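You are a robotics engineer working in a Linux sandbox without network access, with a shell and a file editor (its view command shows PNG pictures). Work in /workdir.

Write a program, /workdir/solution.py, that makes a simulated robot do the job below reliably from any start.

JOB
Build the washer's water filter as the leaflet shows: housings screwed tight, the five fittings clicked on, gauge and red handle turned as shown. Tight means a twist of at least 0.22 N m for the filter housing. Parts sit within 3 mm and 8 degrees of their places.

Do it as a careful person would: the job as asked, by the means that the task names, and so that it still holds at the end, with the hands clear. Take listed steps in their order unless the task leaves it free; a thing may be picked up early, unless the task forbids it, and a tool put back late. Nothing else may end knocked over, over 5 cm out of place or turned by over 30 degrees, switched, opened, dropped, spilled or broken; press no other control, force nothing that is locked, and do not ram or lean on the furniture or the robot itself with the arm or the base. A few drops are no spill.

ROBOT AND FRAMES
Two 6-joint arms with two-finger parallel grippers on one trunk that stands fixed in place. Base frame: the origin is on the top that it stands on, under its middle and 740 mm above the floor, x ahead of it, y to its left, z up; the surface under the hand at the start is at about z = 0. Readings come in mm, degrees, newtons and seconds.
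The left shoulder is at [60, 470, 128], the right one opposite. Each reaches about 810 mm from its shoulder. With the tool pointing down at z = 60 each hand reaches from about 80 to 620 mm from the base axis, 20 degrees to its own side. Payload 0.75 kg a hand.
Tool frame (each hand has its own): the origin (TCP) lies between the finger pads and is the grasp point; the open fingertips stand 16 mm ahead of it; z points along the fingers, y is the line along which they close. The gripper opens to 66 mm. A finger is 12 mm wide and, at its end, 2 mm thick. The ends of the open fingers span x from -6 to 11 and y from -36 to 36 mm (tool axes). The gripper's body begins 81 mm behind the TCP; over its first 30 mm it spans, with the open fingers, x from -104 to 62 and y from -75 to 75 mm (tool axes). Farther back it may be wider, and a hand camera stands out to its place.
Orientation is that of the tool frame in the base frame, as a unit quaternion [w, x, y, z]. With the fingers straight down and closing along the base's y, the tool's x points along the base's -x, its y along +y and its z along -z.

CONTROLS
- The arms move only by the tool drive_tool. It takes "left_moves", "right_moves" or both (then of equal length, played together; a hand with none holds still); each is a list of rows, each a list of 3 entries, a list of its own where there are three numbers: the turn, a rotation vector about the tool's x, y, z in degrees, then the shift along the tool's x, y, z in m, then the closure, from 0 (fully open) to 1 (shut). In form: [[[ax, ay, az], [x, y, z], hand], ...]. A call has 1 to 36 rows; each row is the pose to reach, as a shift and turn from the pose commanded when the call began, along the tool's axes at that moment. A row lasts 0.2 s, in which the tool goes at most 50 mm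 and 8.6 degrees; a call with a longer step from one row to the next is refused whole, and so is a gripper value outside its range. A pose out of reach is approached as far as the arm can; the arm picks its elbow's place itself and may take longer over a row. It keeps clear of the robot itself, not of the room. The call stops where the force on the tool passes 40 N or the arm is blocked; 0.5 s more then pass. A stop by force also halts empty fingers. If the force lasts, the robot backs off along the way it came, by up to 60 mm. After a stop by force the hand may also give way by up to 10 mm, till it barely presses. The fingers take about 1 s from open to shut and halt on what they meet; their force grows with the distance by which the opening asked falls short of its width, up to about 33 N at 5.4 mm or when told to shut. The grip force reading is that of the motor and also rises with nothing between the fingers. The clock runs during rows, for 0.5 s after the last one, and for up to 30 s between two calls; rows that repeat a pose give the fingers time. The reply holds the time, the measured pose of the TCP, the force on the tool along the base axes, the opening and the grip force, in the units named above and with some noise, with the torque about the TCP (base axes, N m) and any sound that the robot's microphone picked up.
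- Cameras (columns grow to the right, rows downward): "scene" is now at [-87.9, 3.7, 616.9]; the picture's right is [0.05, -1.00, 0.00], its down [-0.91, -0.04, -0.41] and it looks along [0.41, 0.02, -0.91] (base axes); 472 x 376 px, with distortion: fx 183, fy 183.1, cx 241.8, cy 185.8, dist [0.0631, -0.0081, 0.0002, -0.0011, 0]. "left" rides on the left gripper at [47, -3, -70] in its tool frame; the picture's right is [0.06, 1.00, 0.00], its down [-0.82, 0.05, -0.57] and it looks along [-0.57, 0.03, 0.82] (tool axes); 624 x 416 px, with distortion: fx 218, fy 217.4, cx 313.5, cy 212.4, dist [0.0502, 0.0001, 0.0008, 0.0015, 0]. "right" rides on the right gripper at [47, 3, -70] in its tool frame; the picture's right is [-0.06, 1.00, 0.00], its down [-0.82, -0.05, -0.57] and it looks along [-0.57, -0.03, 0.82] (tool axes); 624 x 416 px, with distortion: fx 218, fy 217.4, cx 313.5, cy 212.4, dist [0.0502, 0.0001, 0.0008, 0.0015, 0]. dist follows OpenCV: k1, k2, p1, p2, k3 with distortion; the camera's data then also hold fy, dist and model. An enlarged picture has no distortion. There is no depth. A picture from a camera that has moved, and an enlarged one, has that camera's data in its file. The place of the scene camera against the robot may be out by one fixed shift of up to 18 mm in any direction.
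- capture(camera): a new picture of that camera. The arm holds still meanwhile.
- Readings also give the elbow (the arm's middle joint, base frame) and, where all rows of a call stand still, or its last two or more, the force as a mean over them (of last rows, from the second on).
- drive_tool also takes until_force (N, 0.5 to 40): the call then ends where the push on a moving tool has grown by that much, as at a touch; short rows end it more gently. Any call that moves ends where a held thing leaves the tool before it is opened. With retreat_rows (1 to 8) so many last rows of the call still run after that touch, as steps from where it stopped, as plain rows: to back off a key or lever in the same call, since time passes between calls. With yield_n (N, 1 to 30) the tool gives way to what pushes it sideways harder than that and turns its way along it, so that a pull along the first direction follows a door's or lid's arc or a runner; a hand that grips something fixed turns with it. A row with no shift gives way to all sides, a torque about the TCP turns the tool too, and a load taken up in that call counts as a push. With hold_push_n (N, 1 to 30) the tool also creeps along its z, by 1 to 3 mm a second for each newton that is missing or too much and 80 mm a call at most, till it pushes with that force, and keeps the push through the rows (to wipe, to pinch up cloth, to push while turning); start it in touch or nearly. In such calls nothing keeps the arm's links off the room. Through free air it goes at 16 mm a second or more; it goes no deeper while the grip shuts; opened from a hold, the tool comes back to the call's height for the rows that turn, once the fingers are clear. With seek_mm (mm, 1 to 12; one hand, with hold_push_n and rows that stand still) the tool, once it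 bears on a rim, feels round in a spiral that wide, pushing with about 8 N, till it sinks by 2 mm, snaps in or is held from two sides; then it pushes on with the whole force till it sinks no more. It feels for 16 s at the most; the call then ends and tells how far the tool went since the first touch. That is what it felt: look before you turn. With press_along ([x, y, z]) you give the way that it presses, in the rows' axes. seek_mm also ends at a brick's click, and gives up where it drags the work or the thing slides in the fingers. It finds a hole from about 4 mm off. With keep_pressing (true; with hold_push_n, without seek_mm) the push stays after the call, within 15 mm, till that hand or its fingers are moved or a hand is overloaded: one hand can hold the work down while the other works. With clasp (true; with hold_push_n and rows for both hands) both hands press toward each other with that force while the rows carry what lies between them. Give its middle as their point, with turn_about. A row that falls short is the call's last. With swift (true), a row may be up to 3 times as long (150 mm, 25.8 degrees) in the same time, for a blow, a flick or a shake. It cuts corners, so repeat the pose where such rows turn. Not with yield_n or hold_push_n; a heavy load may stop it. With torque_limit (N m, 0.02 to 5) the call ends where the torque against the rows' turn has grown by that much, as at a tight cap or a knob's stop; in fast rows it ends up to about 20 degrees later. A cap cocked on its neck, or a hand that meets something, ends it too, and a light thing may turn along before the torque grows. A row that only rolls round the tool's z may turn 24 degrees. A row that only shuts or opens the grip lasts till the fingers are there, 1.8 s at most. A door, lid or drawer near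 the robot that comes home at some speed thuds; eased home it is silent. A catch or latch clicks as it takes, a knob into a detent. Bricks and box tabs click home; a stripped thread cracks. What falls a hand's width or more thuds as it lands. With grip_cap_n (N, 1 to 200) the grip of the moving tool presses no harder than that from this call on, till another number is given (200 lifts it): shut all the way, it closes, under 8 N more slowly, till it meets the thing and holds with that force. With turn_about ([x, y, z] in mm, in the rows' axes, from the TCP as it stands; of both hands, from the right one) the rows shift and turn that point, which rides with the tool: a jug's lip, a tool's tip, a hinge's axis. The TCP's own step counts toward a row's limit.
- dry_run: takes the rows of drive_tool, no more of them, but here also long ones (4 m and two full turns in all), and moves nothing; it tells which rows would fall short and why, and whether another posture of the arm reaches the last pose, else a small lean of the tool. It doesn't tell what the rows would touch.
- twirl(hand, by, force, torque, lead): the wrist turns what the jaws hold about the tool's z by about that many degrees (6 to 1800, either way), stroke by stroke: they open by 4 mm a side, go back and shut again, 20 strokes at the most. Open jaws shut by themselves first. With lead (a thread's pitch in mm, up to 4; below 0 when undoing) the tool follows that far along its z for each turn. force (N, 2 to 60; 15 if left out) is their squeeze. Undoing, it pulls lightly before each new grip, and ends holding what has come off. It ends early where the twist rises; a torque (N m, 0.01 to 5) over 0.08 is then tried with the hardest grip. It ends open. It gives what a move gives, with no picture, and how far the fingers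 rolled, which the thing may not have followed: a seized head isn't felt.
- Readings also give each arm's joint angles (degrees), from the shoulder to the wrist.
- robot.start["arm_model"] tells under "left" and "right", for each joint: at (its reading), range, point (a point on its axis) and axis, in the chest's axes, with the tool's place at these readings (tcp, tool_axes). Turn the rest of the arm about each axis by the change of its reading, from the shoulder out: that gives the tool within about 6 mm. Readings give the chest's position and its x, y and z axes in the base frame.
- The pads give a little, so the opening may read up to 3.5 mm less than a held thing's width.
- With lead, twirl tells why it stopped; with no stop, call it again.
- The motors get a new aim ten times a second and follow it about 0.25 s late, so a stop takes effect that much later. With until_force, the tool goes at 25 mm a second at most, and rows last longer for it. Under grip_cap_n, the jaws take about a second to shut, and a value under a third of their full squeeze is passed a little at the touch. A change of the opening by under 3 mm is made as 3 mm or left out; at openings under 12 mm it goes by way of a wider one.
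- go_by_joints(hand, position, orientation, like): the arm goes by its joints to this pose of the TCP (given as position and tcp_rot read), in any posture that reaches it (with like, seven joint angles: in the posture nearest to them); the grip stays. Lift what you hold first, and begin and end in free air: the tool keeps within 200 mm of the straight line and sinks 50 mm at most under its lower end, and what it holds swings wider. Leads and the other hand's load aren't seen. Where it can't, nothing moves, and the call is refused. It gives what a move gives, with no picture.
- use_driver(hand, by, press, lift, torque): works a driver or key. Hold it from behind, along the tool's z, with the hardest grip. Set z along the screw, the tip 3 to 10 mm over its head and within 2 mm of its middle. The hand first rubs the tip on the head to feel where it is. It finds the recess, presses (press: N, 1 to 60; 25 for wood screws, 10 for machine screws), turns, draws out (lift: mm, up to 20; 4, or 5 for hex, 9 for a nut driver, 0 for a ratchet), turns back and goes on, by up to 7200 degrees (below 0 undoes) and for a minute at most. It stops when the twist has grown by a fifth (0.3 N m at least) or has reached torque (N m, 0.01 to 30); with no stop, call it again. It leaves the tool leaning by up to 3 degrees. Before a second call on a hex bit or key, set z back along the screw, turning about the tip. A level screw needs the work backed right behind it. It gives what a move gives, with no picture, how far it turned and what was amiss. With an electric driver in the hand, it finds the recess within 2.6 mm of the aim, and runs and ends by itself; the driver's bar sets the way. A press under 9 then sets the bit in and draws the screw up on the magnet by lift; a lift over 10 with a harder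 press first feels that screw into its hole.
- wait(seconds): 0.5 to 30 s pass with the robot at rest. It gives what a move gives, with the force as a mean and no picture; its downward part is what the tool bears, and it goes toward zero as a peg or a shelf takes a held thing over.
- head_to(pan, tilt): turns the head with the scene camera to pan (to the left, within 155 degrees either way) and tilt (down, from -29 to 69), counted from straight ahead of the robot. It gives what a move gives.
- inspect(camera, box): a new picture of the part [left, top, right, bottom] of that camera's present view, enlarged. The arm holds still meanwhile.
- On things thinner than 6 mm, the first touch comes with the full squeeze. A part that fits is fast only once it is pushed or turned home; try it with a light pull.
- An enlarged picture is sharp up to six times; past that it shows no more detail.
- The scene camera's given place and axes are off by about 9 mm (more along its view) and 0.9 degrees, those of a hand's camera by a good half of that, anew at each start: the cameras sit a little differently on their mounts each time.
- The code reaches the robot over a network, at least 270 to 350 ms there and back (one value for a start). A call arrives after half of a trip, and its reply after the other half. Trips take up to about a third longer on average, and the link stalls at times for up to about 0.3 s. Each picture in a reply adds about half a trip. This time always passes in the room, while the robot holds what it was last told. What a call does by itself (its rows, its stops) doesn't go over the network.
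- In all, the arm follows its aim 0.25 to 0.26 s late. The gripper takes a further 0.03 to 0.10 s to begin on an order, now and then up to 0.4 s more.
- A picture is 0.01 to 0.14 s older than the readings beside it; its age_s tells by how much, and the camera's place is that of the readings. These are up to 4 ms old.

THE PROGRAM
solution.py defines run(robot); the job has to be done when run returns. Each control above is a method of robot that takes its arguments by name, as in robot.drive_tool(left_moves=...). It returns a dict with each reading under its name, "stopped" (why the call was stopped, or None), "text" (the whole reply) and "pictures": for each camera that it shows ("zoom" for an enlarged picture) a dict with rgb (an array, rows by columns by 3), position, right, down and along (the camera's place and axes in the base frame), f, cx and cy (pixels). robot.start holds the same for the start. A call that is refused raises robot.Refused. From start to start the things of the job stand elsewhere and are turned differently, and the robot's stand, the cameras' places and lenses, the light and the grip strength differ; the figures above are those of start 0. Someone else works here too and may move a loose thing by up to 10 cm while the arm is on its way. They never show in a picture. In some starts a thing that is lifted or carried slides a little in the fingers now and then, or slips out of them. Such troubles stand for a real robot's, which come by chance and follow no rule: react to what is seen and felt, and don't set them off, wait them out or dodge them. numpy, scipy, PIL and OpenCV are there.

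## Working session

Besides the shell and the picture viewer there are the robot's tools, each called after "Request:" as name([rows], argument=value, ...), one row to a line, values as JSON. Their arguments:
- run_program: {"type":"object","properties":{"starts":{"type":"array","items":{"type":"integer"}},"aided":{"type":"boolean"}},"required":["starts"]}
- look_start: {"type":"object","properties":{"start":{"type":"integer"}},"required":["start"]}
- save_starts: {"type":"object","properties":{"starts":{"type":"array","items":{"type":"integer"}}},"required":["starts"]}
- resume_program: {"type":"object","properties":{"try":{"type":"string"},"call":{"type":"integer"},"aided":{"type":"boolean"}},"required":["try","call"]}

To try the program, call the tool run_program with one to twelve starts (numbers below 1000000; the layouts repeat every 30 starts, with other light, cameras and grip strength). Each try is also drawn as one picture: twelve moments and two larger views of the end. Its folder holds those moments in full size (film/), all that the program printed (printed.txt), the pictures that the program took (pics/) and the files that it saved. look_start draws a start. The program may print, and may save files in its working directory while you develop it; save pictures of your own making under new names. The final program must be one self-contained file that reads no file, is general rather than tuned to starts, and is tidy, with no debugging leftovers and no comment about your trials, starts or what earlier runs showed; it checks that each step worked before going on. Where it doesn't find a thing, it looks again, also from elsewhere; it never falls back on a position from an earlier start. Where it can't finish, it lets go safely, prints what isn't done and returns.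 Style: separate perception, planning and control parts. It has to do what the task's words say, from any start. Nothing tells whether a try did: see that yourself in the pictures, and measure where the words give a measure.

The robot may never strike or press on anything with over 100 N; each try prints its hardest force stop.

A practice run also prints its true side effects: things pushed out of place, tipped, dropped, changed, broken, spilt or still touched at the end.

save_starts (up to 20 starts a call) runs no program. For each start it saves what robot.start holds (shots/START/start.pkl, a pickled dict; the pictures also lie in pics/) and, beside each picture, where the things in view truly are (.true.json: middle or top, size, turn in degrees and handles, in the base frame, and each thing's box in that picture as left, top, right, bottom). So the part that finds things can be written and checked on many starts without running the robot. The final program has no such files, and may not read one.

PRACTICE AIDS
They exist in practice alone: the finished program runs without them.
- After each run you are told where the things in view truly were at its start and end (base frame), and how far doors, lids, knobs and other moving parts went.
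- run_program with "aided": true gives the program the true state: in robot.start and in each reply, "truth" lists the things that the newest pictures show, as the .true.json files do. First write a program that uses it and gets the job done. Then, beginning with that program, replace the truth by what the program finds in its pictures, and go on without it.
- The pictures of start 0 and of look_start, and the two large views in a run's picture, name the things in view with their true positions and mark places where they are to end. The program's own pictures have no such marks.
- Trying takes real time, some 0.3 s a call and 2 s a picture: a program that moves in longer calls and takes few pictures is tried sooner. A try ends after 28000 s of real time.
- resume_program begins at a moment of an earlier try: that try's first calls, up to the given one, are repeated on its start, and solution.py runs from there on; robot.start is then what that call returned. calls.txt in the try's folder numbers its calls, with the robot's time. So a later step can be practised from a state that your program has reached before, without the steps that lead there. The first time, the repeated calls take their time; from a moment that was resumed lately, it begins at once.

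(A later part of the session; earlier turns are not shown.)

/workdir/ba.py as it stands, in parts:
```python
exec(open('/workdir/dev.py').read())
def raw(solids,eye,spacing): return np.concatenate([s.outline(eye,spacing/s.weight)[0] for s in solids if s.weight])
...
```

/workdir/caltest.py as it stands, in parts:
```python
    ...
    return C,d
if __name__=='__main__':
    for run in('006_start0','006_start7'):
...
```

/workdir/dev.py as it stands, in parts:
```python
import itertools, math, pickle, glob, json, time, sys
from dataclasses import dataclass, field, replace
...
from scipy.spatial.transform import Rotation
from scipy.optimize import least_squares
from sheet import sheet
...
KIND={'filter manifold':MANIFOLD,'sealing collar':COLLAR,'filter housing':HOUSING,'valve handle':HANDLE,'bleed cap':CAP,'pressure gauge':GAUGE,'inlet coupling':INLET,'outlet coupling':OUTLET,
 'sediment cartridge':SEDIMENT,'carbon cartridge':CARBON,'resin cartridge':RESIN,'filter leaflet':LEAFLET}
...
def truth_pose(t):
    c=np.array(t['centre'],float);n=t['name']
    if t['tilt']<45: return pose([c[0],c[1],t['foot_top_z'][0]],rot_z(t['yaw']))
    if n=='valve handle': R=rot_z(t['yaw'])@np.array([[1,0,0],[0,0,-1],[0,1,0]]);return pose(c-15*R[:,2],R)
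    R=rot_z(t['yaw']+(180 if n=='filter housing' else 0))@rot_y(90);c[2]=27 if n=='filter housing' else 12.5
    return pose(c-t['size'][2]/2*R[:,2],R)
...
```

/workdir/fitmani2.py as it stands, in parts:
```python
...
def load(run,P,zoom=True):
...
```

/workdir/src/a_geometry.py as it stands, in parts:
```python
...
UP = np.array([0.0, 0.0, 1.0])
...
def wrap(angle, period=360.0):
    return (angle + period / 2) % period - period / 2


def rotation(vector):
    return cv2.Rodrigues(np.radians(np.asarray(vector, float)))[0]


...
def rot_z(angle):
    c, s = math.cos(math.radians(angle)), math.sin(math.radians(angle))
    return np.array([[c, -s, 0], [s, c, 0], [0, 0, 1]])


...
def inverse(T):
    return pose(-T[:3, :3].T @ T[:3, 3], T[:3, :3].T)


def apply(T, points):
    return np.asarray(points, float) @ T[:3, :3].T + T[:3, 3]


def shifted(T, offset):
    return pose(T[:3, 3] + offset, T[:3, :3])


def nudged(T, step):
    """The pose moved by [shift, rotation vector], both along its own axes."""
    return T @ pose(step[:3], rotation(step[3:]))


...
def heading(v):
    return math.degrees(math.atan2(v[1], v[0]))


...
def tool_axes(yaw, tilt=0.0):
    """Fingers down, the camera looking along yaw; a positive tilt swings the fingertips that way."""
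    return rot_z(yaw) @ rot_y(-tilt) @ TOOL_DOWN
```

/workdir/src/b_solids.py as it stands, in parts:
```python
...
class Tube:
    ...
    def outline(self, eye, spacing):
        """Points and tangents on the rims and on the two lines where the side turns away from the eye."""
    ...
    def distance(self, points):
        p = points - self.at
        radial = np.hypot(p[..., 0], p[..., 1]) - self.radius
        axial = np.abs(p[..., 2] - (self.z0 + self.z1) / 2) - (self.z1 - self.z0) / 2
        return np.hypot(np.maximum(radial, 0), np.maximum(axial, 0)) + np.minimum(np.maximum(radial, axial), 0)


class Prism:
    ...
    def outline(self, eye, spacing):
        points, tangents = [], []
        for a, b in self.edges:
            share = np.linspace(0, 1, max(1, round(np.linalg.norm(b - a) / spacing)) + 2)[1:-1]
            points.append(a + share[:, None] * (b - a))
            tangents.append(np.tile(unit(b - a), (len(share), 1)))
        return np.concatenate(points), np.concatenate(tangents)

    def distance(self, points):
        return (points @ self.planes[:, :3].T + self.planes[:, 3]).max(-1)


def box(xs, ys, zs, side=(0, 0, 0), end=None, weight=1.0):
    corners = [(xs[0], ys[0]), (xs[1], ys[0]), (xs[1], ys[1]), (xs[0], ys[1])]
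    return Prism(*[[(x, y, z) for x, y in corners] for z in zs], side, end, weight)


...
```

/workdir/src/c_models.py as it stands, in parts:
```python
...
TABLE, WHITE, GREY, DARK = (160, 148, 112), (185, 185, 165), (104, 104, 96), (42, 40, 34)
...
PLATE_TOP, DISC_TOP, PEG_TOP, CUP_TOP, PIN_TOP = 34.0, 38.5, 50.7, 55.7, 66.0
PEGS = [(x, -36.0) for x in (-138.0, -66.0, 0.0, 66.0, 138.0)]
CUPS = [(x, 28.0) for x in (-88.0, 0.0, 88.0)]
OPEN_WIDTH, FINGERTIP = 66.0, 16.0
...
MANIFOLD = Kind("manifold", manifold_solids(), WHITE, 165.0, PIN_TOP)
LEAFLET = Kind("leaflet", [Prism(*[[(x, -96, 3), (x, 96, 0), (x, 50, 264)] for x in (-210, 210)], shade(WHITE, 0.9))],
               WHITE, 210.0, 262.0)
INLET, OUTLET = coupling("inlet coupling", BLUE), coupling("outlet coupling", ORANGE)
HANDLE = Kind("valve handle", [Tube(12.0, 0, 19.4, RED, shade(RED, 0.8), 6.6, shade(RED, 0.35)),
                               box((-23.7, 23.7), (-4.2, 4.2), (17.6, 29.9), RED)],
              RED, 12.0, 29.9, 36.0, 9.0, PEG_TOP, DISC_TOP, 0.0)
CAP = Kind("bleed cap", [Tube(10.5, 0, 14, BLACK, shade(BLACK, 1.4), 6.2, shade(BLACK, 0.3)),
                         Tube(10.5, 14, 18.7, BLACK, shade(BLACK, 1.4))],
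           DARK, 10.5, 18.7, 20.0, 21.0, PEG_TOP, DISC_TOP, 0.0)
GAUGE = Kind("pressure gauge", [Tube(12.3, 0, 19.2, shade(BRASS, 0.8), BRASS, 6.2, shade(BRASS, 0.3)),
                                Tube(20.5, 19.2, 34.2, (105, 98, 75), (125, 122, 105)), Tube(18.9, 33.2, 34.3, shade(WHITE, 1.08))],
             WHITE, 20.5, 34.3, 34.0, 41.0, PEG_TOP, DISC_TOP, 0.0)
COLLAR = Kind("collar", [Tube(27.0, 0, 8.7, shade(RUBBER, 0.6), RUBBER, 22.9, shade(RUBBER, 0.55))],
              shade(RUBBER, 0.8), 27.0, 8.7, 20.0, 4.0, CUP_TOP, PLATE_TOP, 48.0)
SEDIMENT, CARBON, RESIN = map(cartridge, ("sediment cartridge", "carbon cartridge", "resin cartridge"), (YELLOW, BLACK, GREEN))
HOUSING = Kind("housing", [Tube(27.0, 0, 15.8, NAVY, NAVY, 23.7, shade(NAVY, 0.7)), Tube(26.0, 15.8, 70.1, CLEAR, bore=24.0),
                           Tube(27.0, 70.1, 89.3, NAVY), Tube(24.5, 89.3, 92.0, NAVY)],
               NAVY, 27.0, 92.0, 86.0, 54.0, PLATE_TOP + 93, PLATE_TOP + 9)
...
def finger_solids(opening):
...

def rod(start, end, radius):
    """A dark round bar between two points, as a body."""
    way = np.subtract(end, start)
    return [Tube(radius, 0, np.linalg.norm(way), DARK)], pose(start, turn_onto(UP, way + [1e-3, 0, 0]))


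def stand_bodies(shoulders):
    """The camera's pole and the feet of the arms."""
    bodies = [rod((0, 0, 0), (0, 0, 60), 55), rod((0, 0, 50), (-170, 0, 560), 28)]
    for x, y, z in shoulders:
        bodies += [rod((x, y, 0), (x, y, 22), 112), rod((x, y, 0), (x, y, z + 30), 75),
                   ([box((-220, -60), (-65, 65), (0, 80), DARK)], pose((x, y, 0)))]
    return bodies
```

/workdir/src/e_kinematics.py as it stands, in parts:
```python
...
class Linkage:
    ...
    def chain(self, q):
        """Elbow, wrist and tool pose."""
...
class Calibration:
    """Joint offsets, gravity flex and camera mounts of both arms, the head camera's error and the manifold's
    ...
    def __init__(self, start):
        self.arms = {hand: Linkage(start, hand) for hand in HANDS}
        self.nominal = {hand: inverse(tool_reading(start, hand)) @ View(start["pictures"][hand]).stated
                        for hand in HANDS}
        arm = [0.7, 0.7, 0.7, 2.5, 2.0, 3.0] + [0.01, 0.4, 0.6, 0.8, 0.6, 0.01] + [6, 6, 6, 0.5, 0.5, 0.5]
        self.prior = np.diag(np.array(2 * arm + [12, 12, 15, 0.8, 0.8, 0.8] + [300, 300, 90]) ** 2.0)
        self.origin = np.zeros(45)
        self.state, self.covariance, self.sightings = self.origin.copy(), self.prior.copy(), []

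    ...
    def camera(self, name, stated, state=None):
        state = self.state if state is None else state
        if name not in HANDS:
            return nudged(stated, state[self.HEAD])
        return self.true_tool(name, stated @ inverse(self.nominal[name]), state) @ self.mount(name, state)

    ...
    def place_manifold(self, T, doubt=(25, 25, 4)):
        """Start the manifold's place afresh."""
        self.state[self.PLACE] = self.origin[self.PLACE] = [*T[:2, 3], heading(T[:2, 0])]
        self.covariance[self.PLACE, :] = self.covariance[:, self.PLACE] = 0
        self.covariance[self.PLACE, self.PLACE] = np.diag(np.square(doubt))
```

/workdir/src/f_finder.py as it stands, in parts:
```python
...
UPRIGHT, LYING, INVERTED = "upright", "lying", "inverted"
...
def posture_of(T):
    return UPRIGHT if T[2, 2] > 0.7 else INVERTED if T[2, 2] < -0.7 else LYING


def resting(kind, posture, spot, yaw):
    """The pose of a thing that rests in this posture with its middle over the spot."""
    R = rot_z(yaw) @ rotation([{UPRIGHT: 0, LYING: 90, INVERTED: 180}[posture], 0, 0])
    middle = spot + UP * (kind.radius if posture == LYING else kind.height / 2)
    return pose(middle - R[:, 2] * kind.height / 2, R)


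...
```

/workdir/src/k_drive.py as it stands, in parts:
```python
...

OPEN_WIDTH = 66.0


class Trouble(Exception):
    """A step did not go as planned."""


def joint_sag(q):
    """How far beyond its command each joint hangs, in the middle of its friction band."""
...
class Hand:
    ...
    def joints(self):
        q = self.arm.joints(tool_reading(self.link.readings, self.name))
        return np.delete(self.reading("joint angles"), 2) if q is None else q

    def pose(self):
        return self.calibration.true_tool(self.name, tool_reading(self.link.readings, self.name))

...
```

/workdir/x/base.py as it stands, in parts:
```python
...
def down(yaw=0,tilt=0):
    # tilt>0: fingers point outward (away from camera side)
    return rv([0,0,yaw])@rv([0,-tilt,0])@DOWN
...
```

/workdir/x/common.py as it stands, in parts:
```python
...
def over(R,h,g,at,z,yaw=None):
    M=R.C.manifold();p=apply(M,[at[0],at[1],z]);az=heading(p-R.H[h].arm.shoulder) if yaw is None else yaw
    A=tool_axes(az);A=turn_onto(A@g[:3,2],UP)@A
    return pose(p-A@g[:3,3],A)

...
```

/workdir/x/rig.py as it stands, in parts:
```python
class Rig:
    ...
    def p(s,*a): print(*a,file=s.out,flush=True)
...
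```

```bash
cd /workdir && cat x/e9.py x/e10.py; cat runs/015_start0/log.txt | cut -c1-220 | head -70
```

```text
def run(robot):
    R=resume(robot,'012_start0',232)
    R.H['left'].command=pickle.load(open('/workdir/runs/012_start0/log.pkl','rb'))[-1][3]['left']
    try:
        h='left';H=R.H[h];name='filter housing'
        R.rel(h,[[[0,0,0],[0,0,-z],0] for z in (10,20,35,50,60)]);H.resync();R.mani(h);done=0
        for stroke in range(4):
            p=apply(R.C.manifold(),[*CUPS[0],128]);T=pose(p,tool_axes(0));q=R.C.read_joints(h,T);q[5]=-150*H.arm.sense
            T=R.C.true_tool(h,H.arm.tool(q));U=shifted(T,[0,0,40]);H.send(H.divide([R.C.read_joints(h,U)],30,20));R.mani(h)
            T[:3,3]=apply(R.C.manifold(),[*CUPS[0],128]);R.go(h,T,10);R.settle(h,T,4,0.6,'over');r=H.grip(1.0);R.st_(h,'grip',r)
            q=H.joints();c=q-joint_sag(q)+strain(H,q,[0,0,-10]);H.send([c]);R.st_(h,'push')
            for k in range(10):
                c=c+[0,0,0,0,0,30*H.arm.sense];r=H.send(H.divide([c],30,6));lag=(c[5]-H.joints()[5])*H.arm.sense
                R.st_(h,'turn lag %.2f'%lag,r)
                if k%3==0 or lag>1: R.view(h);R.tell(name,(261,84));R.tell('filter manifold')
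                if lag>4 or r['stopped']: done=1;break
            q=H.joints();H.send([q-joint_sag(q)]);H.grip(0);R.go(h,shifted(H.pose(),[0,0,40]),10);R.view(h);R.tell(name,(261,84))
            if done: break
    finally: R.save()
def run(robot):
    R=resume(robot,'014_start0',96)
    try:
        h='left';H=R.H[h];name='filter housing';H.closure=1.0;c=H.command.copy()
        c=c+[0,0,0,0,0,14*H.arm.sense];H.send(H.divide([c],30,4))
        for k in range(26):
            c=c+[0,0,0,0,0,1.5*H.arm.sense];r=H.send([c]*3);lag=(c[5]-H.joints()[5])*H.arm.sense
            R.st_(h,'turn %.1f lag %.2f'%(H.joints()[5],lag),r)
            if k%3==0: R.view(h);R.tell(name,(261,84))
            if H.reading('width')<50: break
    finally: R.save()
turn -14.6 lag 0.79 pos [-90.61  26.3  126.59] F [-6.5, 11.1, 0.0] T [-0.26, -0.54, 0.2] w 52.8 32.8 stops so far: 1, the hardest at 46 N
   truth filter housing [261.0, 84.0, 89.0] 60.0 0 [43.0, 136.0] in mani [-87.88  27.51  89.  ]
turn -15.9 lag 0.99 pos [-90.71  26.27 126.59] F [-0.6, -1.8, 8.7] T [0.43, -0.33, 0.23] w 52.8 33.0 stops so far: 1, the hardest at 46 N
turn -17.7 lag 0.77 pos [-90.7   26.59 126.49] F [-2.5, 2.0, 8.6] T [0.45, -0.36, 0.2] w 52.8 33.1 stops so far: 1, the hardest at 46 N
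turn -18.7 lag 1.23 pos [-90.7   26.59 126.49] F [2.5, -4.0, 13.0] T [0.58, -0.22, 0.25] w 52.8 33.0 stops so far: 1, the hardest at 46 N
   truth filter housing [261.0, 84.0, 89.0] 56.0 0 [43.0, 136.0] in mani [-87.88  27.51  89.  ]
turn -20.0 lag 1.42 pos [-90.73  26.69 126.49] F [-2.6, 4.9, 2.6] T [-0.21, -0.41, 0.3] w 52.8 32.8 stops so far: 1, the hardest at 46 N
turn -22.0 lag 0.98 pos [-90.73  26.69 126.49] F [-4.5, 7.2, 0.7] T [-0.23, -0.43, 0.28] w 52.8 32.9 stops so far: 1, the hardest at 46 N
turn -23.2 lag 1.28 pos [-90.73  26.69 126.49] F [-0.4, 1.4, 7.3] T [0.32, -0.2, 0.3] w 52.8 32.7 stops so far: 1, the hardest at 46 N
   truth filter housing [261.0, 84.0, 89.0] 52.0 0 [43.0, 136.0] in mani [-87.88  27.51  89.  ]
turn -24.3 lag 1.64 pos [-90.76  26.78 126.49] F [-4.1, 9.8, -0.7] T [-0.35, -0.47, 0.35] w 52.8 32.7 stops so far: 1, the hardest at 46 N
turn -26.0 lag 1.44 pos [-90.79  26.88 126.39] F [0.6, -3.5, 9.5] T [0.43, -0.26, 0.35] w 52.8 33.0 stops so far: 1, the hardest at 46 N
turn -27.8 lag 1.18 pos [-90.79  26.88 126.39] F [-2.8, 7.2, 1.6] T [-0.22, -0.45, 0.33] w 52.8 33.0 stops so far: 1, the hardest at 46 N
   truth filter housing [261.0, 84.0, 89.0] 47.0 0 [43.0, 136.0] in mani [-87.88  27.51  89.  ]
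turn -29.1 lag 1.30 pos [-90.82  26.98 126.39] F [0.0, -1.6, 7.7] T [0.43, -0.33, 0.33] w 52.8 33.0 stops so far: 1, the hardest at 46 N
turn -31.0 lag 0.92 pos [-90.85  27.07 126.38] F [-5.0, 7.9, 0.4] T [-0.33, -0.64, 0.34] w 52.8 33.0 stops so far: 1, the hardest at 46 N
turn -31.7 lag 1.69 pos [-90.85  27.07 126.28] F [-1.9, 0.1, 5.8] T [0.29, -0.5, 0.46] w 52.8 32.7 stops so far: 1, the hardest at 46 N
   truth filter housing [261.0, 84.0, 89.0] 43.0 0 [43.0, 136.0] in mani [-87.88  27.51  89.  ]
turn -31.7 lag 3.21 pos [-90.85  27.07 126.29] F [-0.1, -3.4, 7.1] T [0.3, -0.55, 0.75] w 52.8 33.4 stops so far: 1, the hardest at 46 N
turn -33.1 lag 3.29 pos [-91.36  27.03 126.38] F [1.7, -3.0, 10.3] T [0.32, -0.28, 0.89] w 52.8 32.8 stops so far: 1, the hardest at 46 N
turn -34.8 lag 3.15 pos [-92.17  27.31 126.28] F [0.7, -0.7, 11.3] T [0.25, -0.18, 0.77] w 52.5 32.2 stops so far: 1, the hardest at 46 N
   truth filter housing [261.0, 84.0, 89.0] 43.0 0 [43.0, 136.0] in mani [-87.88  27.51  89.  ]
turn -35.3 lag 4.17 pos [-92.27  27.28 126.28] F [-2.6, 0.8, 9.8] T [0.32, -0.46, 1.17] w 52.5 32.5 stops so far: 1, the hardest at 46 N
turn -38.1 lag 2.81 pos [-93.75  27.68 126.28] F [-1.2, 5.0, 8.6] T [-0.35, -0.5, 0.75] w 52.0 30.6 stops so far: 1, the hardest at 46 N
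turn -38.9 lag 3.51 pos [-93.91  27.53 126.28] F [-5.1, 8.9, 3.5] T [-0.02, -0.46, 0.9] w 52.0 30.1 stops so far: 1, the hardest at 46 N
   truth filter housing [261.0, 84.0, 89.0] 43.0 0 [43.0, 136.0] in mani [-87.88  27.51  89.  ]
turn -40.0 lag 3.98 pos [-94.26  27.63 126.27] F [-4.7, 10.0, 4.4] T [-0.21, -0.43, 0.99] w 52.0 30.3 stops so far: 1, the hardest at 46 N
turn -41.8 lag 3.62 pos [-95.    27.63 126.27] F [-4.9, 10.4, 4.8] T [-0.24, -0.36, 0.93] w 52.0 29.8 stops so far: 1, the hardest at 46 N
turn -43.3 lag 3.66 pos [-95.63  27.65 126.36] F [-4.7, 10.8, 5.0] T [-0.25, -0.35, 0.95] w 52.0 29.8 stops so far: 1, the hardest at 46 N
   truth filter housing [262.0, 84.0, 89.0] 43.0 0 [43.0, 136.0] in mani [-88.17  28.46  89.  ]
turn -46.6 lag 1.88 pos [-95.52  28.63 125.97] F [-0.3, 4.7, 6.9] T [0.46, 0.08, 0.58] w 52.0 31.1 stops so far: 1, the hardest at 46 N
turn -47.5 lag 2.45 pos [-95.1   28.65 126.08] F [1.0, 2.6, 8.8] T [0.31, 0.36, 0.67] w 52.0 31.1 stops so far: 1, the hardest at 46 N
turn -48.9 lag 2.54 pos [-94.59  28.69 126.18] F [-1.8, 5.1, 2.7] T [0.27, -0.02, 0.69] w 52.0 30.6 stops so far: 1, the hardest at 46 N
   truth filter housing [262.0, 84.0, 89.0] 43.0 0 [43.0, 136.0] in mani [-87.88  27.51  89.  ]
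turn -50.0 lag 2.93 pos [-94.08  28.74 126.08] F [-0.8, 4.6, 5.7] T [0.18, 0.0, 0.81] w 52.0 30.5 stops so far: 1, the hardest at 46 N
```

```bash
cd /workdir && python3 - <<'E'
import pickle
L=pickle.load(open('runs/012_start0/log.pkl','rb'))
seen=set()
for l in L:
    r=l[2]
    if r.get('stopped') or r.get('heard'): print(l[0],{k:v for k,v in l[1].items() if 'moves' not in k},'|',r.get('stopped'),'|',r.get('heard'))
print(L[40][2].keys());print(L[40][2]['text'])
E
sed -n 1,80p runs/012_start0/log.txt | cut -c1-200
```

```text
drive_tool {} | stopped in row 1 (left hand): the force on the tool passed its limit at 46 N (the readings are from after the stop); the commanded pose is now the measured one | None
dict_keys(['stopped', 'text', 'time_s', 'left_position', 'left_tcp_rot', 'left_wrist_force', 'left_wrist_torque', 'left_width', 'left_gripper_force', 'left_joint angles', 'left_elbow', 'right_position', 'right_tcp_rot', 'right_wrist_force', 'right_wrist_torque', 'right_width', 'right_gripper_force', 'right_joint angles', 'right_elbow', "left joints allow a turn about the tool's z of", 'chest position', 'chest axes', 'head pan, tilt'])
time_s: 79.0
left_position: [372.8, 225.7, 17.8]
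left_tcp_rot: [-0.007, 0.348, 0.938, 0.001]
left_wrist_force: [1.2, -1.5, 3.5]
left_wrist_torque: [0.2, 0.23, 0.0]
left_width: 66.0
left_gripper_force: 0.0
left_joint angles: [38.0, 19.3, 0.0, 106.2, 0.1, 55.4, -2.8]
left_elbow: [182.2, 374.1, 392.1]
right_position: [270.4, -467.7, 249.9]
right_tcp_rot: [0.007, -0.023, 1.0, 0.005]
right_wrist_force: [-3.9, -0.1, -4.5]
right_wrist_torque: [0.05, -0.16, 0.02]
right_width: 66.0
right_gripper_force: 0.0
right_joint angles: [0.1, -28.5, 0.0, 112.9, 0.6, 94.9, -2.5]
right_elbow: [-30.8, -470.1, 419.8]
left joints allow a turn about the tool's z of: [170.0, -170.0]
chest position: [-0.1, -0.1, 127.9]
chest axes: [[1.0, 0.0, 0.0], [0.0, 1.0, 0.0], [0.0, 0.0, 1.0]]
head pan, tilt: [2.8, 65.9]
mani left 0.88 382 [-0.25 -7.66 -0.97 -1.08 -0.36 -2.62]
mani left 0.92 278 [ 0.69 -2.31 -0.37 -0.58  0.03 -0.08]
mani left 0.94 385 [-1.15  0.86  0.28  0.02  0.13 -0.05]
mani left 0.86 315 [ 0.35 -0.23 -0.17 -0.   -0.14 -0.07]
mani left 0.92 230 [-0.13  0.09 -0.68 -0.09  0.03 -0.01]
mani left 0.84 346 [ 0.29 -1.16 -0.85 -0.17 -0.02 -0.03]
mani right 0.87 369 [  0.89 -10.4    0.84  -0.43   0.84   2.19]
mani right 0.83 285 [-1.28 -0.86  0.14 -0.41  0.11 -0.01]
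mani right 0.89 411 [ 0.01 -0.83 -0.06 -0.02  0.01 -0.06]
mani right 0.88 312 [-0.82 -0.9  -0.5  -0.13  0.2   0.08]
mani right 0.88 230 [ 0.12  0.01 -0.1  -0.03  0.09  0.03]
mani right 0.84 344 [ 0.19 -0.9  -0.07 -0.07  0.04  0.11]
[   0.24    0.33   -0.61   -0.33   -0.47    2.95    0.     -0.03    0.23   -0.08   -0.16    0.     -1.07    3.6     4.46    0.1     0.08    0.09   -0.28    0.33   -0.57   -0.6     0.8     2.23
    0.      0.     -0.07    0.02    0.19    0.     -0.12    0.8    -5.3    -0.09   -0.38   -0.18    0.      0.      0.      0.      0.      0.    212.73    6.03 -107.03]
locate 0.84 197 [ 5.07 -0.86  1.04]
grip 17.5 0.25757575757575757 200 pos [-253.48   96.     18.95] F [-6.4, 5.0, 0.7] T [0.08, -0.01, -0.04] w 49.1 0.8 
  later pos [-253.43   96.54   19.16] F [-6.2, 4.2, 0.9] T [0.09, -0.01, 0.0] w 49.1 0.8 
  up pos [-252.89   95.66   52.36] F [1.0, -0.7, -6.5] T [-0.01, -0.1, -0.01] w 48.9 0.1 
  later pos [-252.52   96.49   53.57] F [1.0, -1.6, -5.6] T [0.0, -0.08, -0.02] w 48.9 0.1 
   truth sealing collar [372.0, 224.0, 5.0] 133.0 0 [0.0, 9.0] in mani [-255.17   92.43    5.  ]
locate 0.82 194 [1.15 0.08 0.89]
grip 17.5 0.31818181818181823 200 pos [-256.34   96.41   16.92] F [2.9, -0.9, 11.0] T [0.26, 0.22, -0.06] w 45.5 3.4 
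  later pos [-256.34   96.41   16.92] F [2.8, -1.1, 10.8] T [0.38, 0.09, 0.0] w 45.5 3.7 
  up pos [-252.11   96.51   52.35] F [-0.7, 0.4, -7.1] T [-0.22, -0.17, 0.0] w 45.0 0.3 
  later pos [-251.59   97.19   54.06] F [0.8, -0.5, -5.5] T [-0.19, -0.16, 0.01] w 44.7 0.1 
   truth sealing collar [374.0, 221.0, 5.0] 131.0 0 [0.0, 9.0] in mani [-252.89   95.22    5.  ]
locate 0.04 8 [1.61 5.39 0.01]
grip 17.5 0.3939393939393939 200 pos [-259.23   95.25   17.05] F [-1.4, -0.2, 7.0] T [0.02, 0.04, 0.02] w 41.1 3.5 
  later pos [-259.37   95.31   17.05] F [-2.4, 0.0, 8.4] T [0.02, 0.0, 0.04] w 40.8 2.9 
  up pos [-259.19   96.94   49.64] F [-0.7, 0.5, -6.6] T [-0.14, -0.25, -0.01] w 40.0 0.0 
  later pos [-259.05   97.5    51.66] F [0.7, -1.1, -5.6] T [-0.12, -0.22, -0.02] w 40.0 0.0 
   truth sealing collar [387.0, 238.0, 27.0] 146.0 90 [-5.0, 58.0] in mani [-272.95  102.68   27.  ]
locate 0.0 0 [-0.36  0.23 -0.  ]
grip 17.5 1 1 pos [-262.9    96.15   17.04] F [3.9, -0.7, 11.1] T [0.42, 0.18, 0.0] w 48.4 2.5 
  later pos [-262.9    96.15   17.05] F [3.4, -0.7, 9.5] T [0.41, 0.17, -0.01] w 48.4 2.6 
  up pos [-255.9    97.48   53.16] F [4.4, -2.5, -4.3] T [0.06, 0.11, -0.05] w 22.6 0.2 
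  later pos [-254.85   97.89   54.08] F [2.3, -1.1, -3.9] T [-0.07, 0.03, 0.02] w 0.0 10.7 
locate 0.0 0 [-1.03 -0.12 -0.  ]
grip 17.5 1 2 pos [-262.53   95.32   17.14] F [5.5, -1.1, 9.7] T [0.43, 0.09, -0.03] w 57.2 1.2 
  later pos [-262.53   95.32   17.15] F [4.4, -1.1, 8.5] T [0.44, 0.12, -0.05] w 57.2 1.2 
  up pos [-257.36   95.07   55.  ] F [3.8, -1.8, -5.1] T [-0.06, 0.07, 0.02] w 34.8 0.1 
  later pos [-256.72   94.73   56.51] F [2.1, -0.8, -4.1] T [0.06, 0.2, 0.03] w 0.0 7.6 
locate 0.0 0 [-0.49 -0.03 -0.  ]
grip 17.5 1 3 pos [-260.66   94.41   16.84] F [5.9, -1.7, 8.6] T [0.4, 0.13, -0.02] w 39.8 3.2 
  later pos [-260.76   94.38   16.95] F [5.2, -0.3, 8.6] T [0.36, 0.15, 0.0] w 39.8 1.7 
  up pos [-257.36   94.76   52.27] F [-0.6, 1.1, -6.5] T [-0.18, -0.21, 0.01] w 20.0 0.1 
  later pos [-256.73   95.46   54.59] F [2.5, -1.8, -4.7] T [-0.08, 0.02, 0.02] w 0.0 5.0 
locate 0.0 0 [-0.25 -0.01 -0.  ]
grip 20 1 3 pos [-259.54   91.4    19.96] F [3.7, -2.7, -2.7] T [0.03, -0.03, -0.04] w 0.0 25.4 
  later pos [-259.58   91.49   20.26] F [2.0, -2.4, -4.1] T [0.07, -0.01, -0.01] w 0.0 26.0 
  up pos [-257.59   94.48   52.37] F [-1.0, 0.4, -6.7] T [-0.12, -0.26, -0.06] w 0.0 25.9 
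  later pos [-257.31   94.88   53.47] F [0.7, 0.3, -5.9] T [-0.12, -0.27, -0.06] w 0.0 25.7 
locate 0.0 0 [-0.46 -0.14 -0.  ]
locate 0.0 0 [ 0.44 -0.06  0.  ]
locate 0.0 0 [ 0.  0. -0.]
at sealing collar [[-0.7, 1.1, -0.4], [-0.0, 0.4, 1.1]] [-0.05  0.36  1.14]
locate 0.0 0 [-0.03 -0.01  0.  ]
grip pos [-258.14   95.04   18.84] F [-4.2, 4.9, 0.9] T [-0.02, -0.06, 0.0] w 0.0 0.1 
in hand [ 4.28 -0.21 18.85]
lifted pos [-256.69   91.61  150.71] F [0.3, 0.1, -5.7] T [-0.2, -0.19, -0.01] w 0.0 0.1 
held 0.01 1 [ 0.16  0.03 -0.12  0.02 -0.11 -0.  ]
mani left 0.68 187 [-0.14 -0.05 -0.28  0.05 -0.02  0.01]
over [[0.2, 1.6, -0.2], [-1.1, 0.8, -1.7], [-0.2, -0.8, -0.2], [0.4, -1.2, 1.0]] [-0.68  0.5   0.68]
down 68 pos [-85.46  29.46  87.62] F [1.3, -1.8, 4.7] T [0.22, 0.19, -0.02] w 0.0 0.0 
     mouth [-88.53  26.45  68.78]
down 64 pos [-85.78  29.48  85.71] F [-5.9, 7.4, 6.3] T [0.17, 0.0, 0.0] w 0.0 0.0 
     mouth [-88.88  26.4   66.88]
down 61 pos [-85.75  29.71  85.71] F [-0.7, -0.9, 19.7] T [0.4, 0.31, -0.02] w 0.0 0.1 
     mouth [-88.7   26.58  66.87]
down 53 pos [-85.73  29.39  85.75] F [-1.2, 2.7, 27.9] T [0.62, 0.39, -0.02] w 0.0 0.1 
     mouth [-88.64  26.49  66.86]
   STOP drive_tool stopped in row 1 (left hand): the force on the tool passed its limit at 46 N (the readings are from after the stop); the commanded pose is now the measured one
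down 45 pos [-85.94  29.44  85.78] F [-1.8, 1.3, -2.3] T [-0.25, -0.14, 0.0] w 0.0 0.1 stops so far: 1, the hardest at 46 N | stopped in row 1 (left hand): the force on the tool passed its limit at 46
     mouth [-88.7   26.64  66.85]
down 37 pos [-85.68  29.62  85.78] F [2.0, -4.3, 13.7] T [0.4, 0.24, 0.04] w 0.0 0.1 stops so far: 1, the hardest at 46 N
     mouth [-88.39  26.85  66.85]
down 34 pos [-85.64  29.52  85.89] F [-0.8, -0.4, 17.1] T [0.51, 0.29, 0.01] w 0.0 0.1 stops so far: 1, the hardest at 46 N
     mouth [-88.33  26.83  66.95]
locate 0.92 138 [ 4.11 -0.99  0.04]
locate 0.92 152 [ 0.07 -0.46  0.12]
```

```bash
cd /workdir
python3 - <<'E'
s=open('/workdir/src/c_models.py').read()
s=s.replace('''

def rod(start''','''

PALM = [box((x, x + 30), (-75, 75), (-111, -81), DARK) for x in (-30, 0)] + [
    box((40, 62), (-13, 13), (-90, -66), DARK), box((-118, -60), (-23, 23), (-157, -100), DARK),
    box((-25, 25), (-66, 66), (-81, -66), DARK)]


def rod(start''',1)
s+='''

def arm_bodies(arm, q, opening):
    elbow, wrist, T = arm.chain(q)
    return [rod(arm.shoulder, elbow, 65), rod(elbow, wrist, 55), rod(wrist, apply(T, (0, 0, -111)), 42),
            (PALM + finger_solids(opening), T)]
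'''
s=s.replace('''RED, 12.0, 29.9, 36.0, 9.0,''','''RED, 12.0, 29.9, 37.0, 9.0,''')
open('/workdir/src/c_models.py','w').write(s)
s=open('/workdir/src/e_kinematics.py').read()
s=s.replace('''            return nudged(stated, state[self.HEAD])
''','''            shift, turn = state[self.HEAD].reshape(2, 3)
            return pose(stated[:3, 3] + shift, rotation(turn) @ stated[:3, :3])
''').replace("[12, 12, 15, 0.8, 0.8, 0.8]","[12, 12, 12, 0.8, 0.8, 0.8]")
open('/workdir/src/e_kinematics.py','w').write(s)
E
cat > src/g_world.py <<'E'
# ======================================================================================
# Planning: what stands where, and how much room there is
# ======================================================================================

STEPS = ([*zip((INLET, HANDLE, CAP, GAUGE, OUTLET), PEGS)] + [(COLLAR, cup) for cup in CUPS]
         + [*zip((SEDIMENT, CARBON, RESIN), CUPS)] + [(HOUSING, cup) for cup in CUPS])


class Trouble(Exception):
    """A step did not go as planned."""


@dataclass(eq=False)
class Part:
    """A loose part has a pose in the base frame, unless it is lost or held; a mounted one has a seat on the manifold."""
    kind: Kind
    pose: np.ndarray = None
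    seat: np.ndarray = None


class World:
    def __init__(self, calibration):
        self.calibration, self.leaflet = calibration, None
        self.parts = [Part(kind) for kind, _ in STEPS]
        self.stand = stand_bodies([arm.shoulder for arm in calibration.arms.values()])

    def manifold(self):
        return self.calibration.manifold()

    def loose(self, kind=None):
        return [part for part in self.parts if part.seat is None and kind in (None, part.kind)]

    def things(self, without=None, manifold=None):
        """The manifold and the parts, as bodies."""
        M = self.manifold() if manifold is None else manifold
        places = [(part, part.pose if part.seat is None else M @ part.seat) for part in self.parts if part is not without]
        return [(MANIFOLD.solids, M)] + [(part.kind.solids, T) for part, T in places if T is not None]

    def fixtures(self):
        return self.stand + ([] if self.leaflet is None else [(LEAFLET.solids, self.leaflet)])

    def floor(self, spot):
        """The height of what a thing at this spot would rest on."""
        return PLATE_TOP if np.all(np.abs(apply(inverse(self.manifold()), spot)[:2]) < (164, 63)) else 0.0


class Space:
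    """Tells how near points come to a set of bodies."""

    def __init__(self, bodies):
        self.solids = [(solid, inverse(T)) for solids, T in bodies for solid in solids]
        self.middles = np.array([apply(T, solid.middle) for solids, T in bodies for solid in solids])
        self.extents = np.array([solid.extent for solid, _ in self.solids])

    def distances(self, points, far):
        gaps = np.full(len(points), float(far))
        near = cdist(self.middles, points) < (self.extents + far)[:, None]
        for i in np.flatnonzero(near.any(1)):
            solid, back = self.solids[i]
            gaps[near[i]] = np.minimum(gaps[near[i]], solid.distance(apply(back, points[near[i]])))
        return gaps


def skin(solids, spacing):
    """Points along the edges of solids."""
    corners = [solid.corners for solid in solids if isinstance(solid, Prism)]
    return np.concatenate([solid.outline(np.array([1e3, 0, 0]), spacing)[0] for solid in solids] + corners)


@functools.cache
def hand_skin(opening):
    """Points on the gripper in the tool's frame, with the room that each needs."""
    fingers, palm = skin(finger_solids(opening), 10), skin(PALM, 22)
    return np.concatenate([fingers, palm]), np.concatenate([np.zeros(len(fingers)), np.full(len(palm), 4.0)])


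class Room:
    """The free room of one arm, which may hold a part at a given pose in its tool's frame."""
    AMPLE = 30.0

    def __init__(self, arm, bodies):
        self.arm, self.space = arm, Space(bodies)

    def gaps(self, q, opening, load=None):
        """The least distance to any body, and to the table."""
        elbow, wrist, T = self.arm.chain(q)
        points, radii = hand_skin(round(opening))
        links = np.concatenate([np.linspace(apply(T, (0, 0, -135)), wrist, 3), np.linspace(wrist, elbow, 7)])
        held = np.zeros((0, 3)) if load is None else load
        points = np.concatenate([apply(T, np.concatenate([points, held])), links])
        radii = np.concatenate([radii, np.zeros(len(held)), np.full(len(links), 44.0)])
        return min(self.AMPLE, (self.space.distances(points, self.AMPLE + 44) - radii).min()), (points[:, 2] - radii).min()

    def station(self, T, opening, away, distance):
        """The cost of working at a tool pose that is reached along a line; inf where it can't be done."""
        postures = [self.arm.joints(shifted(T, away * d)) for d in np.linspace(0, distance, 2 + int(distance / 25))]
        slack = min(self.arm.slack(q) for q in postures)
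        if slack < 4 or np.ptp(postures, axis=0).max() > 45:
            return np.inf
        least = self.AMPLE
        for q in postures:
            gap, height = self.gaps(q, opening)
            least = min(least, gap)
            if least < 3 or height < 1.5:
                return np.inf
        return 30 / least + 12 / slack + abs(postures[0][5]) / 150 + abs(postures[0][3]) / 100

    def route(self, start, goal, opening, load=None):
        """Corners in joint space that lead from start to goal over whatever is in the way."""

        def raised(q):
            T = self.arm.tool(q)
            options = [self.arm.joints(shifted(T, UP * height)) for height in (40, 90, 150)]
            options += [q - [0, angle, 0, 0, 0, 0] for angle in (8, 18, 32)]
            return [tuple(q)] + [tuple(p) for p in options if self.arm.slack(p) > 1 and np.abs(p - q).max() < 60]

        @functools.cache
        def gap(a, b):
            count = 2 + int(np.abs(np.subtract(a, b) * [10, 10, 8, 5, 4, 2]).max() / 20)
            return min(min(self.gaps(q, opening, load)) for q in np.linspace(a, b, count))

        def length(path):
            return np.linalg.norm(np.diff(path, axis=0) * [8, 8, 6, 3, 3, 1], axis=1).sum() + 20 * len(path)

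        first, last = tuple(start), tuple(goal)
        paths = [[first, a, b, last] for a in raised(start) for b in raised(goal)]
        paths += [[first, a, (a[0], -25, 85, 0, 100, a[5]), (b[0], -25, 85, 0, 100, b[5]), b, last] for _, a, b, _ in paths]
        for margin in (24, 14, 6):
            for path in sorted(paths, key=length):
                if (gap(*path[:2]) > min(margin, gap(first, first) - 2) and gap(*path[-2:]) > min(margin, gap(last, last) - 2)
                        and all(gap(a, b) > margin for a, b in zip(path[1:-2], path[2:-1]))):
                    return [np.array(b) for a, b in zip(path, path[1:]) if a != b]
        raise Trouble("there is no free way for the arm")
E
cat > src/h_planner.py <<'E'
# ======================================================================================
# Planning: grasps, and the moves that bring a part upright to the hand that can mount it
# ======================================================================================

HOVER, RISE = 55.0, 35.0
PAD = np.array([3.0, 0.0, 8.0])
SPINS = range(0, 360, 15)


@dataclass(eq=False)
class Grasp:
    """The tool's pose in the part's frame, the width gripped, and the lean from a grip straight down its axis."""
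    tool: np.ndarray
    width: float
    lean: float = 0.0

    def opening(self):
        return min(OPEN_WIDTH, self.width + 17)


def grasp_at(kind, spin, lean=0.0, side=1):
    """The grasp whose camera looks along spin in the part's frame; a collar is taken by its wall on that side."""
    R, level, width = tool_axes(spin, lean), kind.grip - PAD[2], kind.width
    if kind is COLLAR:
        return Grasp(pose(UP * (kind.grip - FINGERTIP + 0.09 * abs(lean)) - R @ (3.6, side * 25, FINGERTIP), R), width, lean)
    if abs(lean) > 90:
        level, width = 9.0, 2 * kind.solids[0].radius
    elif kind is HANDLE and abs(wrap(spin, 180)) > 45:
        level, width = 24.0, 47.4
    return Grasp(pose(UP * level - R @ PAD, R), width, lean)


def mounting_grasps(kind):
    spins, sides = ((0, 180) if kind is HANDLE else SPINS), ((1, -1) if kind is COLLAR else (1,))
    return [grasp_at(kind, spin, lean, side) for lean in ((0, 15) if kind is HOUSING else (0,)) for spin in spins for side in sides]


def handling_grasps(kind, T):
    """Grasps for moving a part that rests at T, or for turning it over."""
    posture = posture_of(T)
    if posture != LYING:
        spins = range(0, 360, 90) if kind is HANDLE else SPINS
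        leans = (0, 20, -20, 40) if posture == UPRIGHT else (132, -138, 180)
        if kind is COLLAR:
            return [grasp_at(kind, spin, lean, side) for spin in spins for lean in (0, 20) for side in (1, -1)]
        return [grasp_at(kind, spin, lean) for spin in spins for lean in leans]
    up = heading(T[2, :2])
    ups = [90 * round(up / 90)] if kind is HANDLE else [up, up + 14, up - 14]
    leans = (42, 45, 48, 65, 90, 115, 135)
    return [grasp for up in ups for lean in leans for grasp in (grasp_at(kind, up, -lean), grasp_at(kind, up + 180, lean))]


def seat_yaws(kind):
    return {GAUGE: (0,), HANDLE: (0, 180)}.get(kind, SPINS)


@dataclass
class Move:
    """A part to be taken by a hand, and to be mounted or else put down."""
    part: Part
    hand: str
    grasp: Grasp
    mounts: bool
    cost: float


class Planner:
    """Plans for one part and one seat, with the world as it is known now."""

    def __init__(self, world, part, at):
        self.world, self.part, self.kind, self.at = world, part, part.kind, at
        self.bodies = world.things(without=part) + world.fixtures()
        self.rooms = {hand: Room(arm, self.bodies) for hand, arm in world.calibration.arms.items()}
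        self.known = {}
        self.finishes = {hand: self.finishing_grasps(hand) for hand in HANDS}

    def station(self, hand, T, opening, away, distance):
        key = (hand, opening, distance, *T.round(2).flat, *away.round(2))
        if key not in self.known:
            self.known[key] = self.rooms[hand].station(T, opening, away, distance)
        return self.known[key]

    def seating(self, hand, grasp):
        """The cost and the seat, in the manifold's frame, of the best way to mount the part with this grasp."""
        kind, options = self.kind, []
        lowest = kind.entry + 4 if kind is COLLAR else kind.home + 8
        for yaw in seat_yaws(kind):
            T = self.world.manifold() @ pose((*self.at, lowest), rot_z(yaw)) @ grasp.tool
            rise = kind.entry - lowest + (12 if kind is HOUSING else 30)
            options.append((self.station(hand, T, grasp.opening(), UP, rise), yaw))
        cost, yaw = min(options)
        return cost, pose((*self.at, kind.home), rot_z(yaw))

    def finishing_grasps(self, hand):
        if self.kind is HOUSING and self.screwing_cost(hand) == np.inf:
            return []
        costs = [(self.seating(hand, grasp)[0] + abs(grasp.lean) / 5, grasp) for grasp in mounting_grasps(self.kind)]
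        return sorted([option for option in costs if option[0] < np.inf], key=lambda option: option[0])

    def screwing_cost(self, hand):
        top = apply(self.world.manifold(), (*self.at, 135))
        return min(self.station(hand, pose(top, tool_axes(yaw)), OPEN_WIDTH, UP, 35) for yaw in SPINS)

    def handling(self, hand, T, grasp):
        """The cost of taking the part from T, or of leaving it there."""
        tool = T @ grasp.tool
        if tool[2, 2] > -0.35:
            return np.inf
        cost = self.station(hand, tool, grasp.opening(), -tool[:3, 2], HOVER)
        return cost if cost == np.inf else cost + self.station(hand, tool, grasp.width, UP, RISE) / 2

    def direct(self, T, enough=0.0):
        """The cheapest move that mounts the part from T."""
        best = Move(self.part, None, None, True, np.inf)
        for hand in HANDS if posture_of(T) == UPRIGHT else ():
            for finish, grasp in self.finishes[hand]:
                if finish < best.cost > enough:
                    cost = finish + self.handling(hand, T, grasp)
                    best = Move(self.part, hand, grasp, True, cost) if cost < best.cost else best
        return best

    @functools.cached_property
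    def spots(self):
        """Free places on the table, the roomiest near the seat first."""
        grid = np.stack(np.meshgrid(np.arange(30, 490, 30.0), np.arange(-420, 421, 30.0), 10.0), -1).reshape(-1, 3)
        room = Space(self.bodies).distances(grid, 90) - self.kind.radius
        cost = np.linalg.norm(grid - apply(self.world.manifold(), (*self.at, 0)), axis=1) / 100 + 200 / np.maximum(room, 1)
        return [grid[i] * [1, 1, 0] for i in np.argsort(cost) if room[i] > 15]

    def rest(self, hand, grasp, posture, spot, yaw):
        """The part at rest in a posture; lying, it is rolled so that the fingers close level."""
        T = resting(self.kind, posture, spot, yaw)
        return T @ pose(R=rot_z(90 - heading(-grasp.tool[:2, 2]))) if posture == LYING else T

    def prospect(self, T):
        """The cost of going on from a resting pose: by mounting if it stands, else by standing it up."""
        if posture_of(T) == UPRIGHT:
            return self.direct(T, enough=9.0).cost
        grasps = [grasp for grasp in handling_grasps(self.kind, T)[:6]]
        return min(self.handling(hand, T, grasp) for hand in HANDS for grasp in grasps)

    def put_down(self, hand, grasp, postures=(UPRIGHT, LYING), onward=True):
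        """The cost and the pose of the best place to leave the part; onward, it must serve the next move."""
        shoulder = self.rooms[hand].arm.shoulder
        for posture in postures:
            lowest = (self.rest(hand, grasp, posture, np.zeros(3), 0) @ grasp.tool)
            if lowest[2, 2] > -0.35 or (apply(lowest, hand_skin(round(grasp.opening()))[0])[:, 2] - 4).min() < -2.5:
                continue
            options = []
            for spot in self.spots:
                if not 170 < np.linalg.norm((spot - shoulder)[:2]) < 700:
                    continue
                if onward and posture == UPRIGHT and not any(self.finishes[other] and np.linalg.norm(
                        (spot - self.rooms[other].arm.shoulder)[:2]) < 575 for other in HANDS):
                    continue
                rests = [self.rest(hand, grasp, posture, spot, yaw) for yaw in range(0, 360, 30)]
                for cost, i in sorted((self.handling(hand, T, grasp), i) for i, T in enumerate(rests))[:3]:
                    if cost < np.inf and (total := cost + (self.prospect(rests[i]) if onward else 0)) < np.inf:
                        options.append((total + len(options) / 4, rests[i]))
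                        break
                if len(options) >= 5:
                    break
            if options:
                return min(options, key=lambda option: option[0])
        return np.inf, None

    def next_move(self):
        T = self.part.pose
        direct = self.direct(T)
        if direct.cost < 16:
            return direct
        takes = [Move(self.part, hand, grasp, False, self.handling(hand, T, grasp) + abs(abs(grasp.lean) - 45) / 60)
                 for hand in HANDS for grasp in handling_grasps(self.kind, T)]
        for posture in (UPRIGHT, LYING)[:1 if posture_of(T) == UPRIGHT else 2]:
            moves, tried = [direct] if direct.cost < np.inf else [], set()
            for move in sorted(takes, key=lambda move: move.cost):
                style = (move.hand, move.grasp.lean, move.grasp.width)
                if move.cost < np.inf and style not in tried and len(moves) < 3:
                    tried.add(style)
                    cost = move.cost + self.put_down(move.hand, move.grasp, [posture])[0]
                    moves += [replace(move, cost=cost)] if cost < np.inf else []
            if moves:
                return min(moves, key=lambda move: move.cost)
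        return None
E
python3 - <<'E'
s=open('/workdir/dev.py').read()
s=s.replace("import itertools, math,","import functools, itertools, math,").replace("from scipy.optimize","from scipy.spatial.distance import cdist\nfrom scipy.optimize")
open('/workdir/dev.py','w').write(s)
s=open('/workdir/src/k_drive.py').read()
s=s.replace('''OPEN_WIDTH = 66.0


class Trouble(Exception):
    """A step did not go as planned."""


''','''
''')
open('/workdir/src/k_drive.py','w').write(s)
E
cat > t5.py <<'E'
from dev import *
def world(n):
    st=pickle.load(open(f'shots/{n}/start.pkl','rb'));C=Calibration(st);W=World(C);th={}
    for f in glob.glob(f'shots/{n}/pics/*.true.json'):
        for t in json.load(open(f))['things']: th[(t['name'],tuple(t['centre']))]=t
    for t in th.values():
        k=KIND[t['name']];T=truth_pose(t)
        if k is MANIFOLD: C.place_manifold(T)
        elif k is LEAFLET: W.leaflet=T
        else: next(p for p in W.parts if p.kind is k and p.pose is None).pose=T
    return W
if __name__=='__main__':
  for n in map(int,sys.argv[1:]):
    W=world(n);out=[];t0=time.time()
    for k,at in STEPS:
        L=[p for p in W.loose(k) if p.pose is not None]
        if not L: out.append(k.name[:4]+':unseen');continue
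        part=min(L,key=lambda p:np.linalg.norm(p.pose[:3,3]-apply(W.manifold(),(*at,0))));s=k.name[:4]+':'
        for i in range(5):
            P=Planner(W,part,at);m=P.next_move()
            if m is None: s+='FAIL(%s %s d=%d)'%(part.pose[:3,3].round(),[len(P.finishes[h]) for h in HANDS],min(np.linalg.norm((part.pose[:3,3]-a.shoulder)[:2]) for a in W.calibration.arms.values()));part.pose=None;break
            s+='%s%d/%d '%(m.hand[0],m.grasp.lean,m.cost)
            if m.mounts: part.seat=P.seating(m.hand,m.grasp)[1];part.pose=None;break
            part.pose=P.put_down(m.hand,m.grasp)[1]
        out.append(s)
    print(n,round(time.time()-t0),'s',' '.join(out),flush=True)
E
python3 t5.py 0 1 2
```

```text
0 9 s inle:r115/13 l48/12 l0/4  valv:r90/9 r48/14 l0/6  blee:r0/5  pres:r0/3  outl:r48/12 r0/4  coll:l0/6  coll:l0/6  coll:l0/7  sedi:r-20/10 l0/3  carb:l0/3  resi:r0/3  hous:l-65/18 l0/4  hous:l-65/14 r0/4  hous:l42/12 r0/4 
1 5 s inle:r48/14 l0/4  valv:FAIL([ 463. -177.   12.] [2, 2] d=498) blee:r0/5  pres:r0/3  outl:r48/12 r0/4  coll:l0/6  coll:l0/6  coll:l0/9  sedi:r0/10 l0/3  carb:r0/3  resi:r0/3  hous:l-65/12 l0/4  hous:l45/12 r0/4  hous:l-65/17 r0/4 
2 7 s inle:r115/15 l48/14 l0/4  valv:r-48/15 r0/4  blee:r0/8  pres:r0/3  outl:r48/12 r0/4  coll:r0/7  coll:l0/7  coll:l0/13 r0/6  sedi:r0/5  carb:r0/3  resi:r0/3  hous:r-65/16 l15/7  hous:l-90/11 l-65/15 r0/4  hous:l65/12 r0/4 
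```

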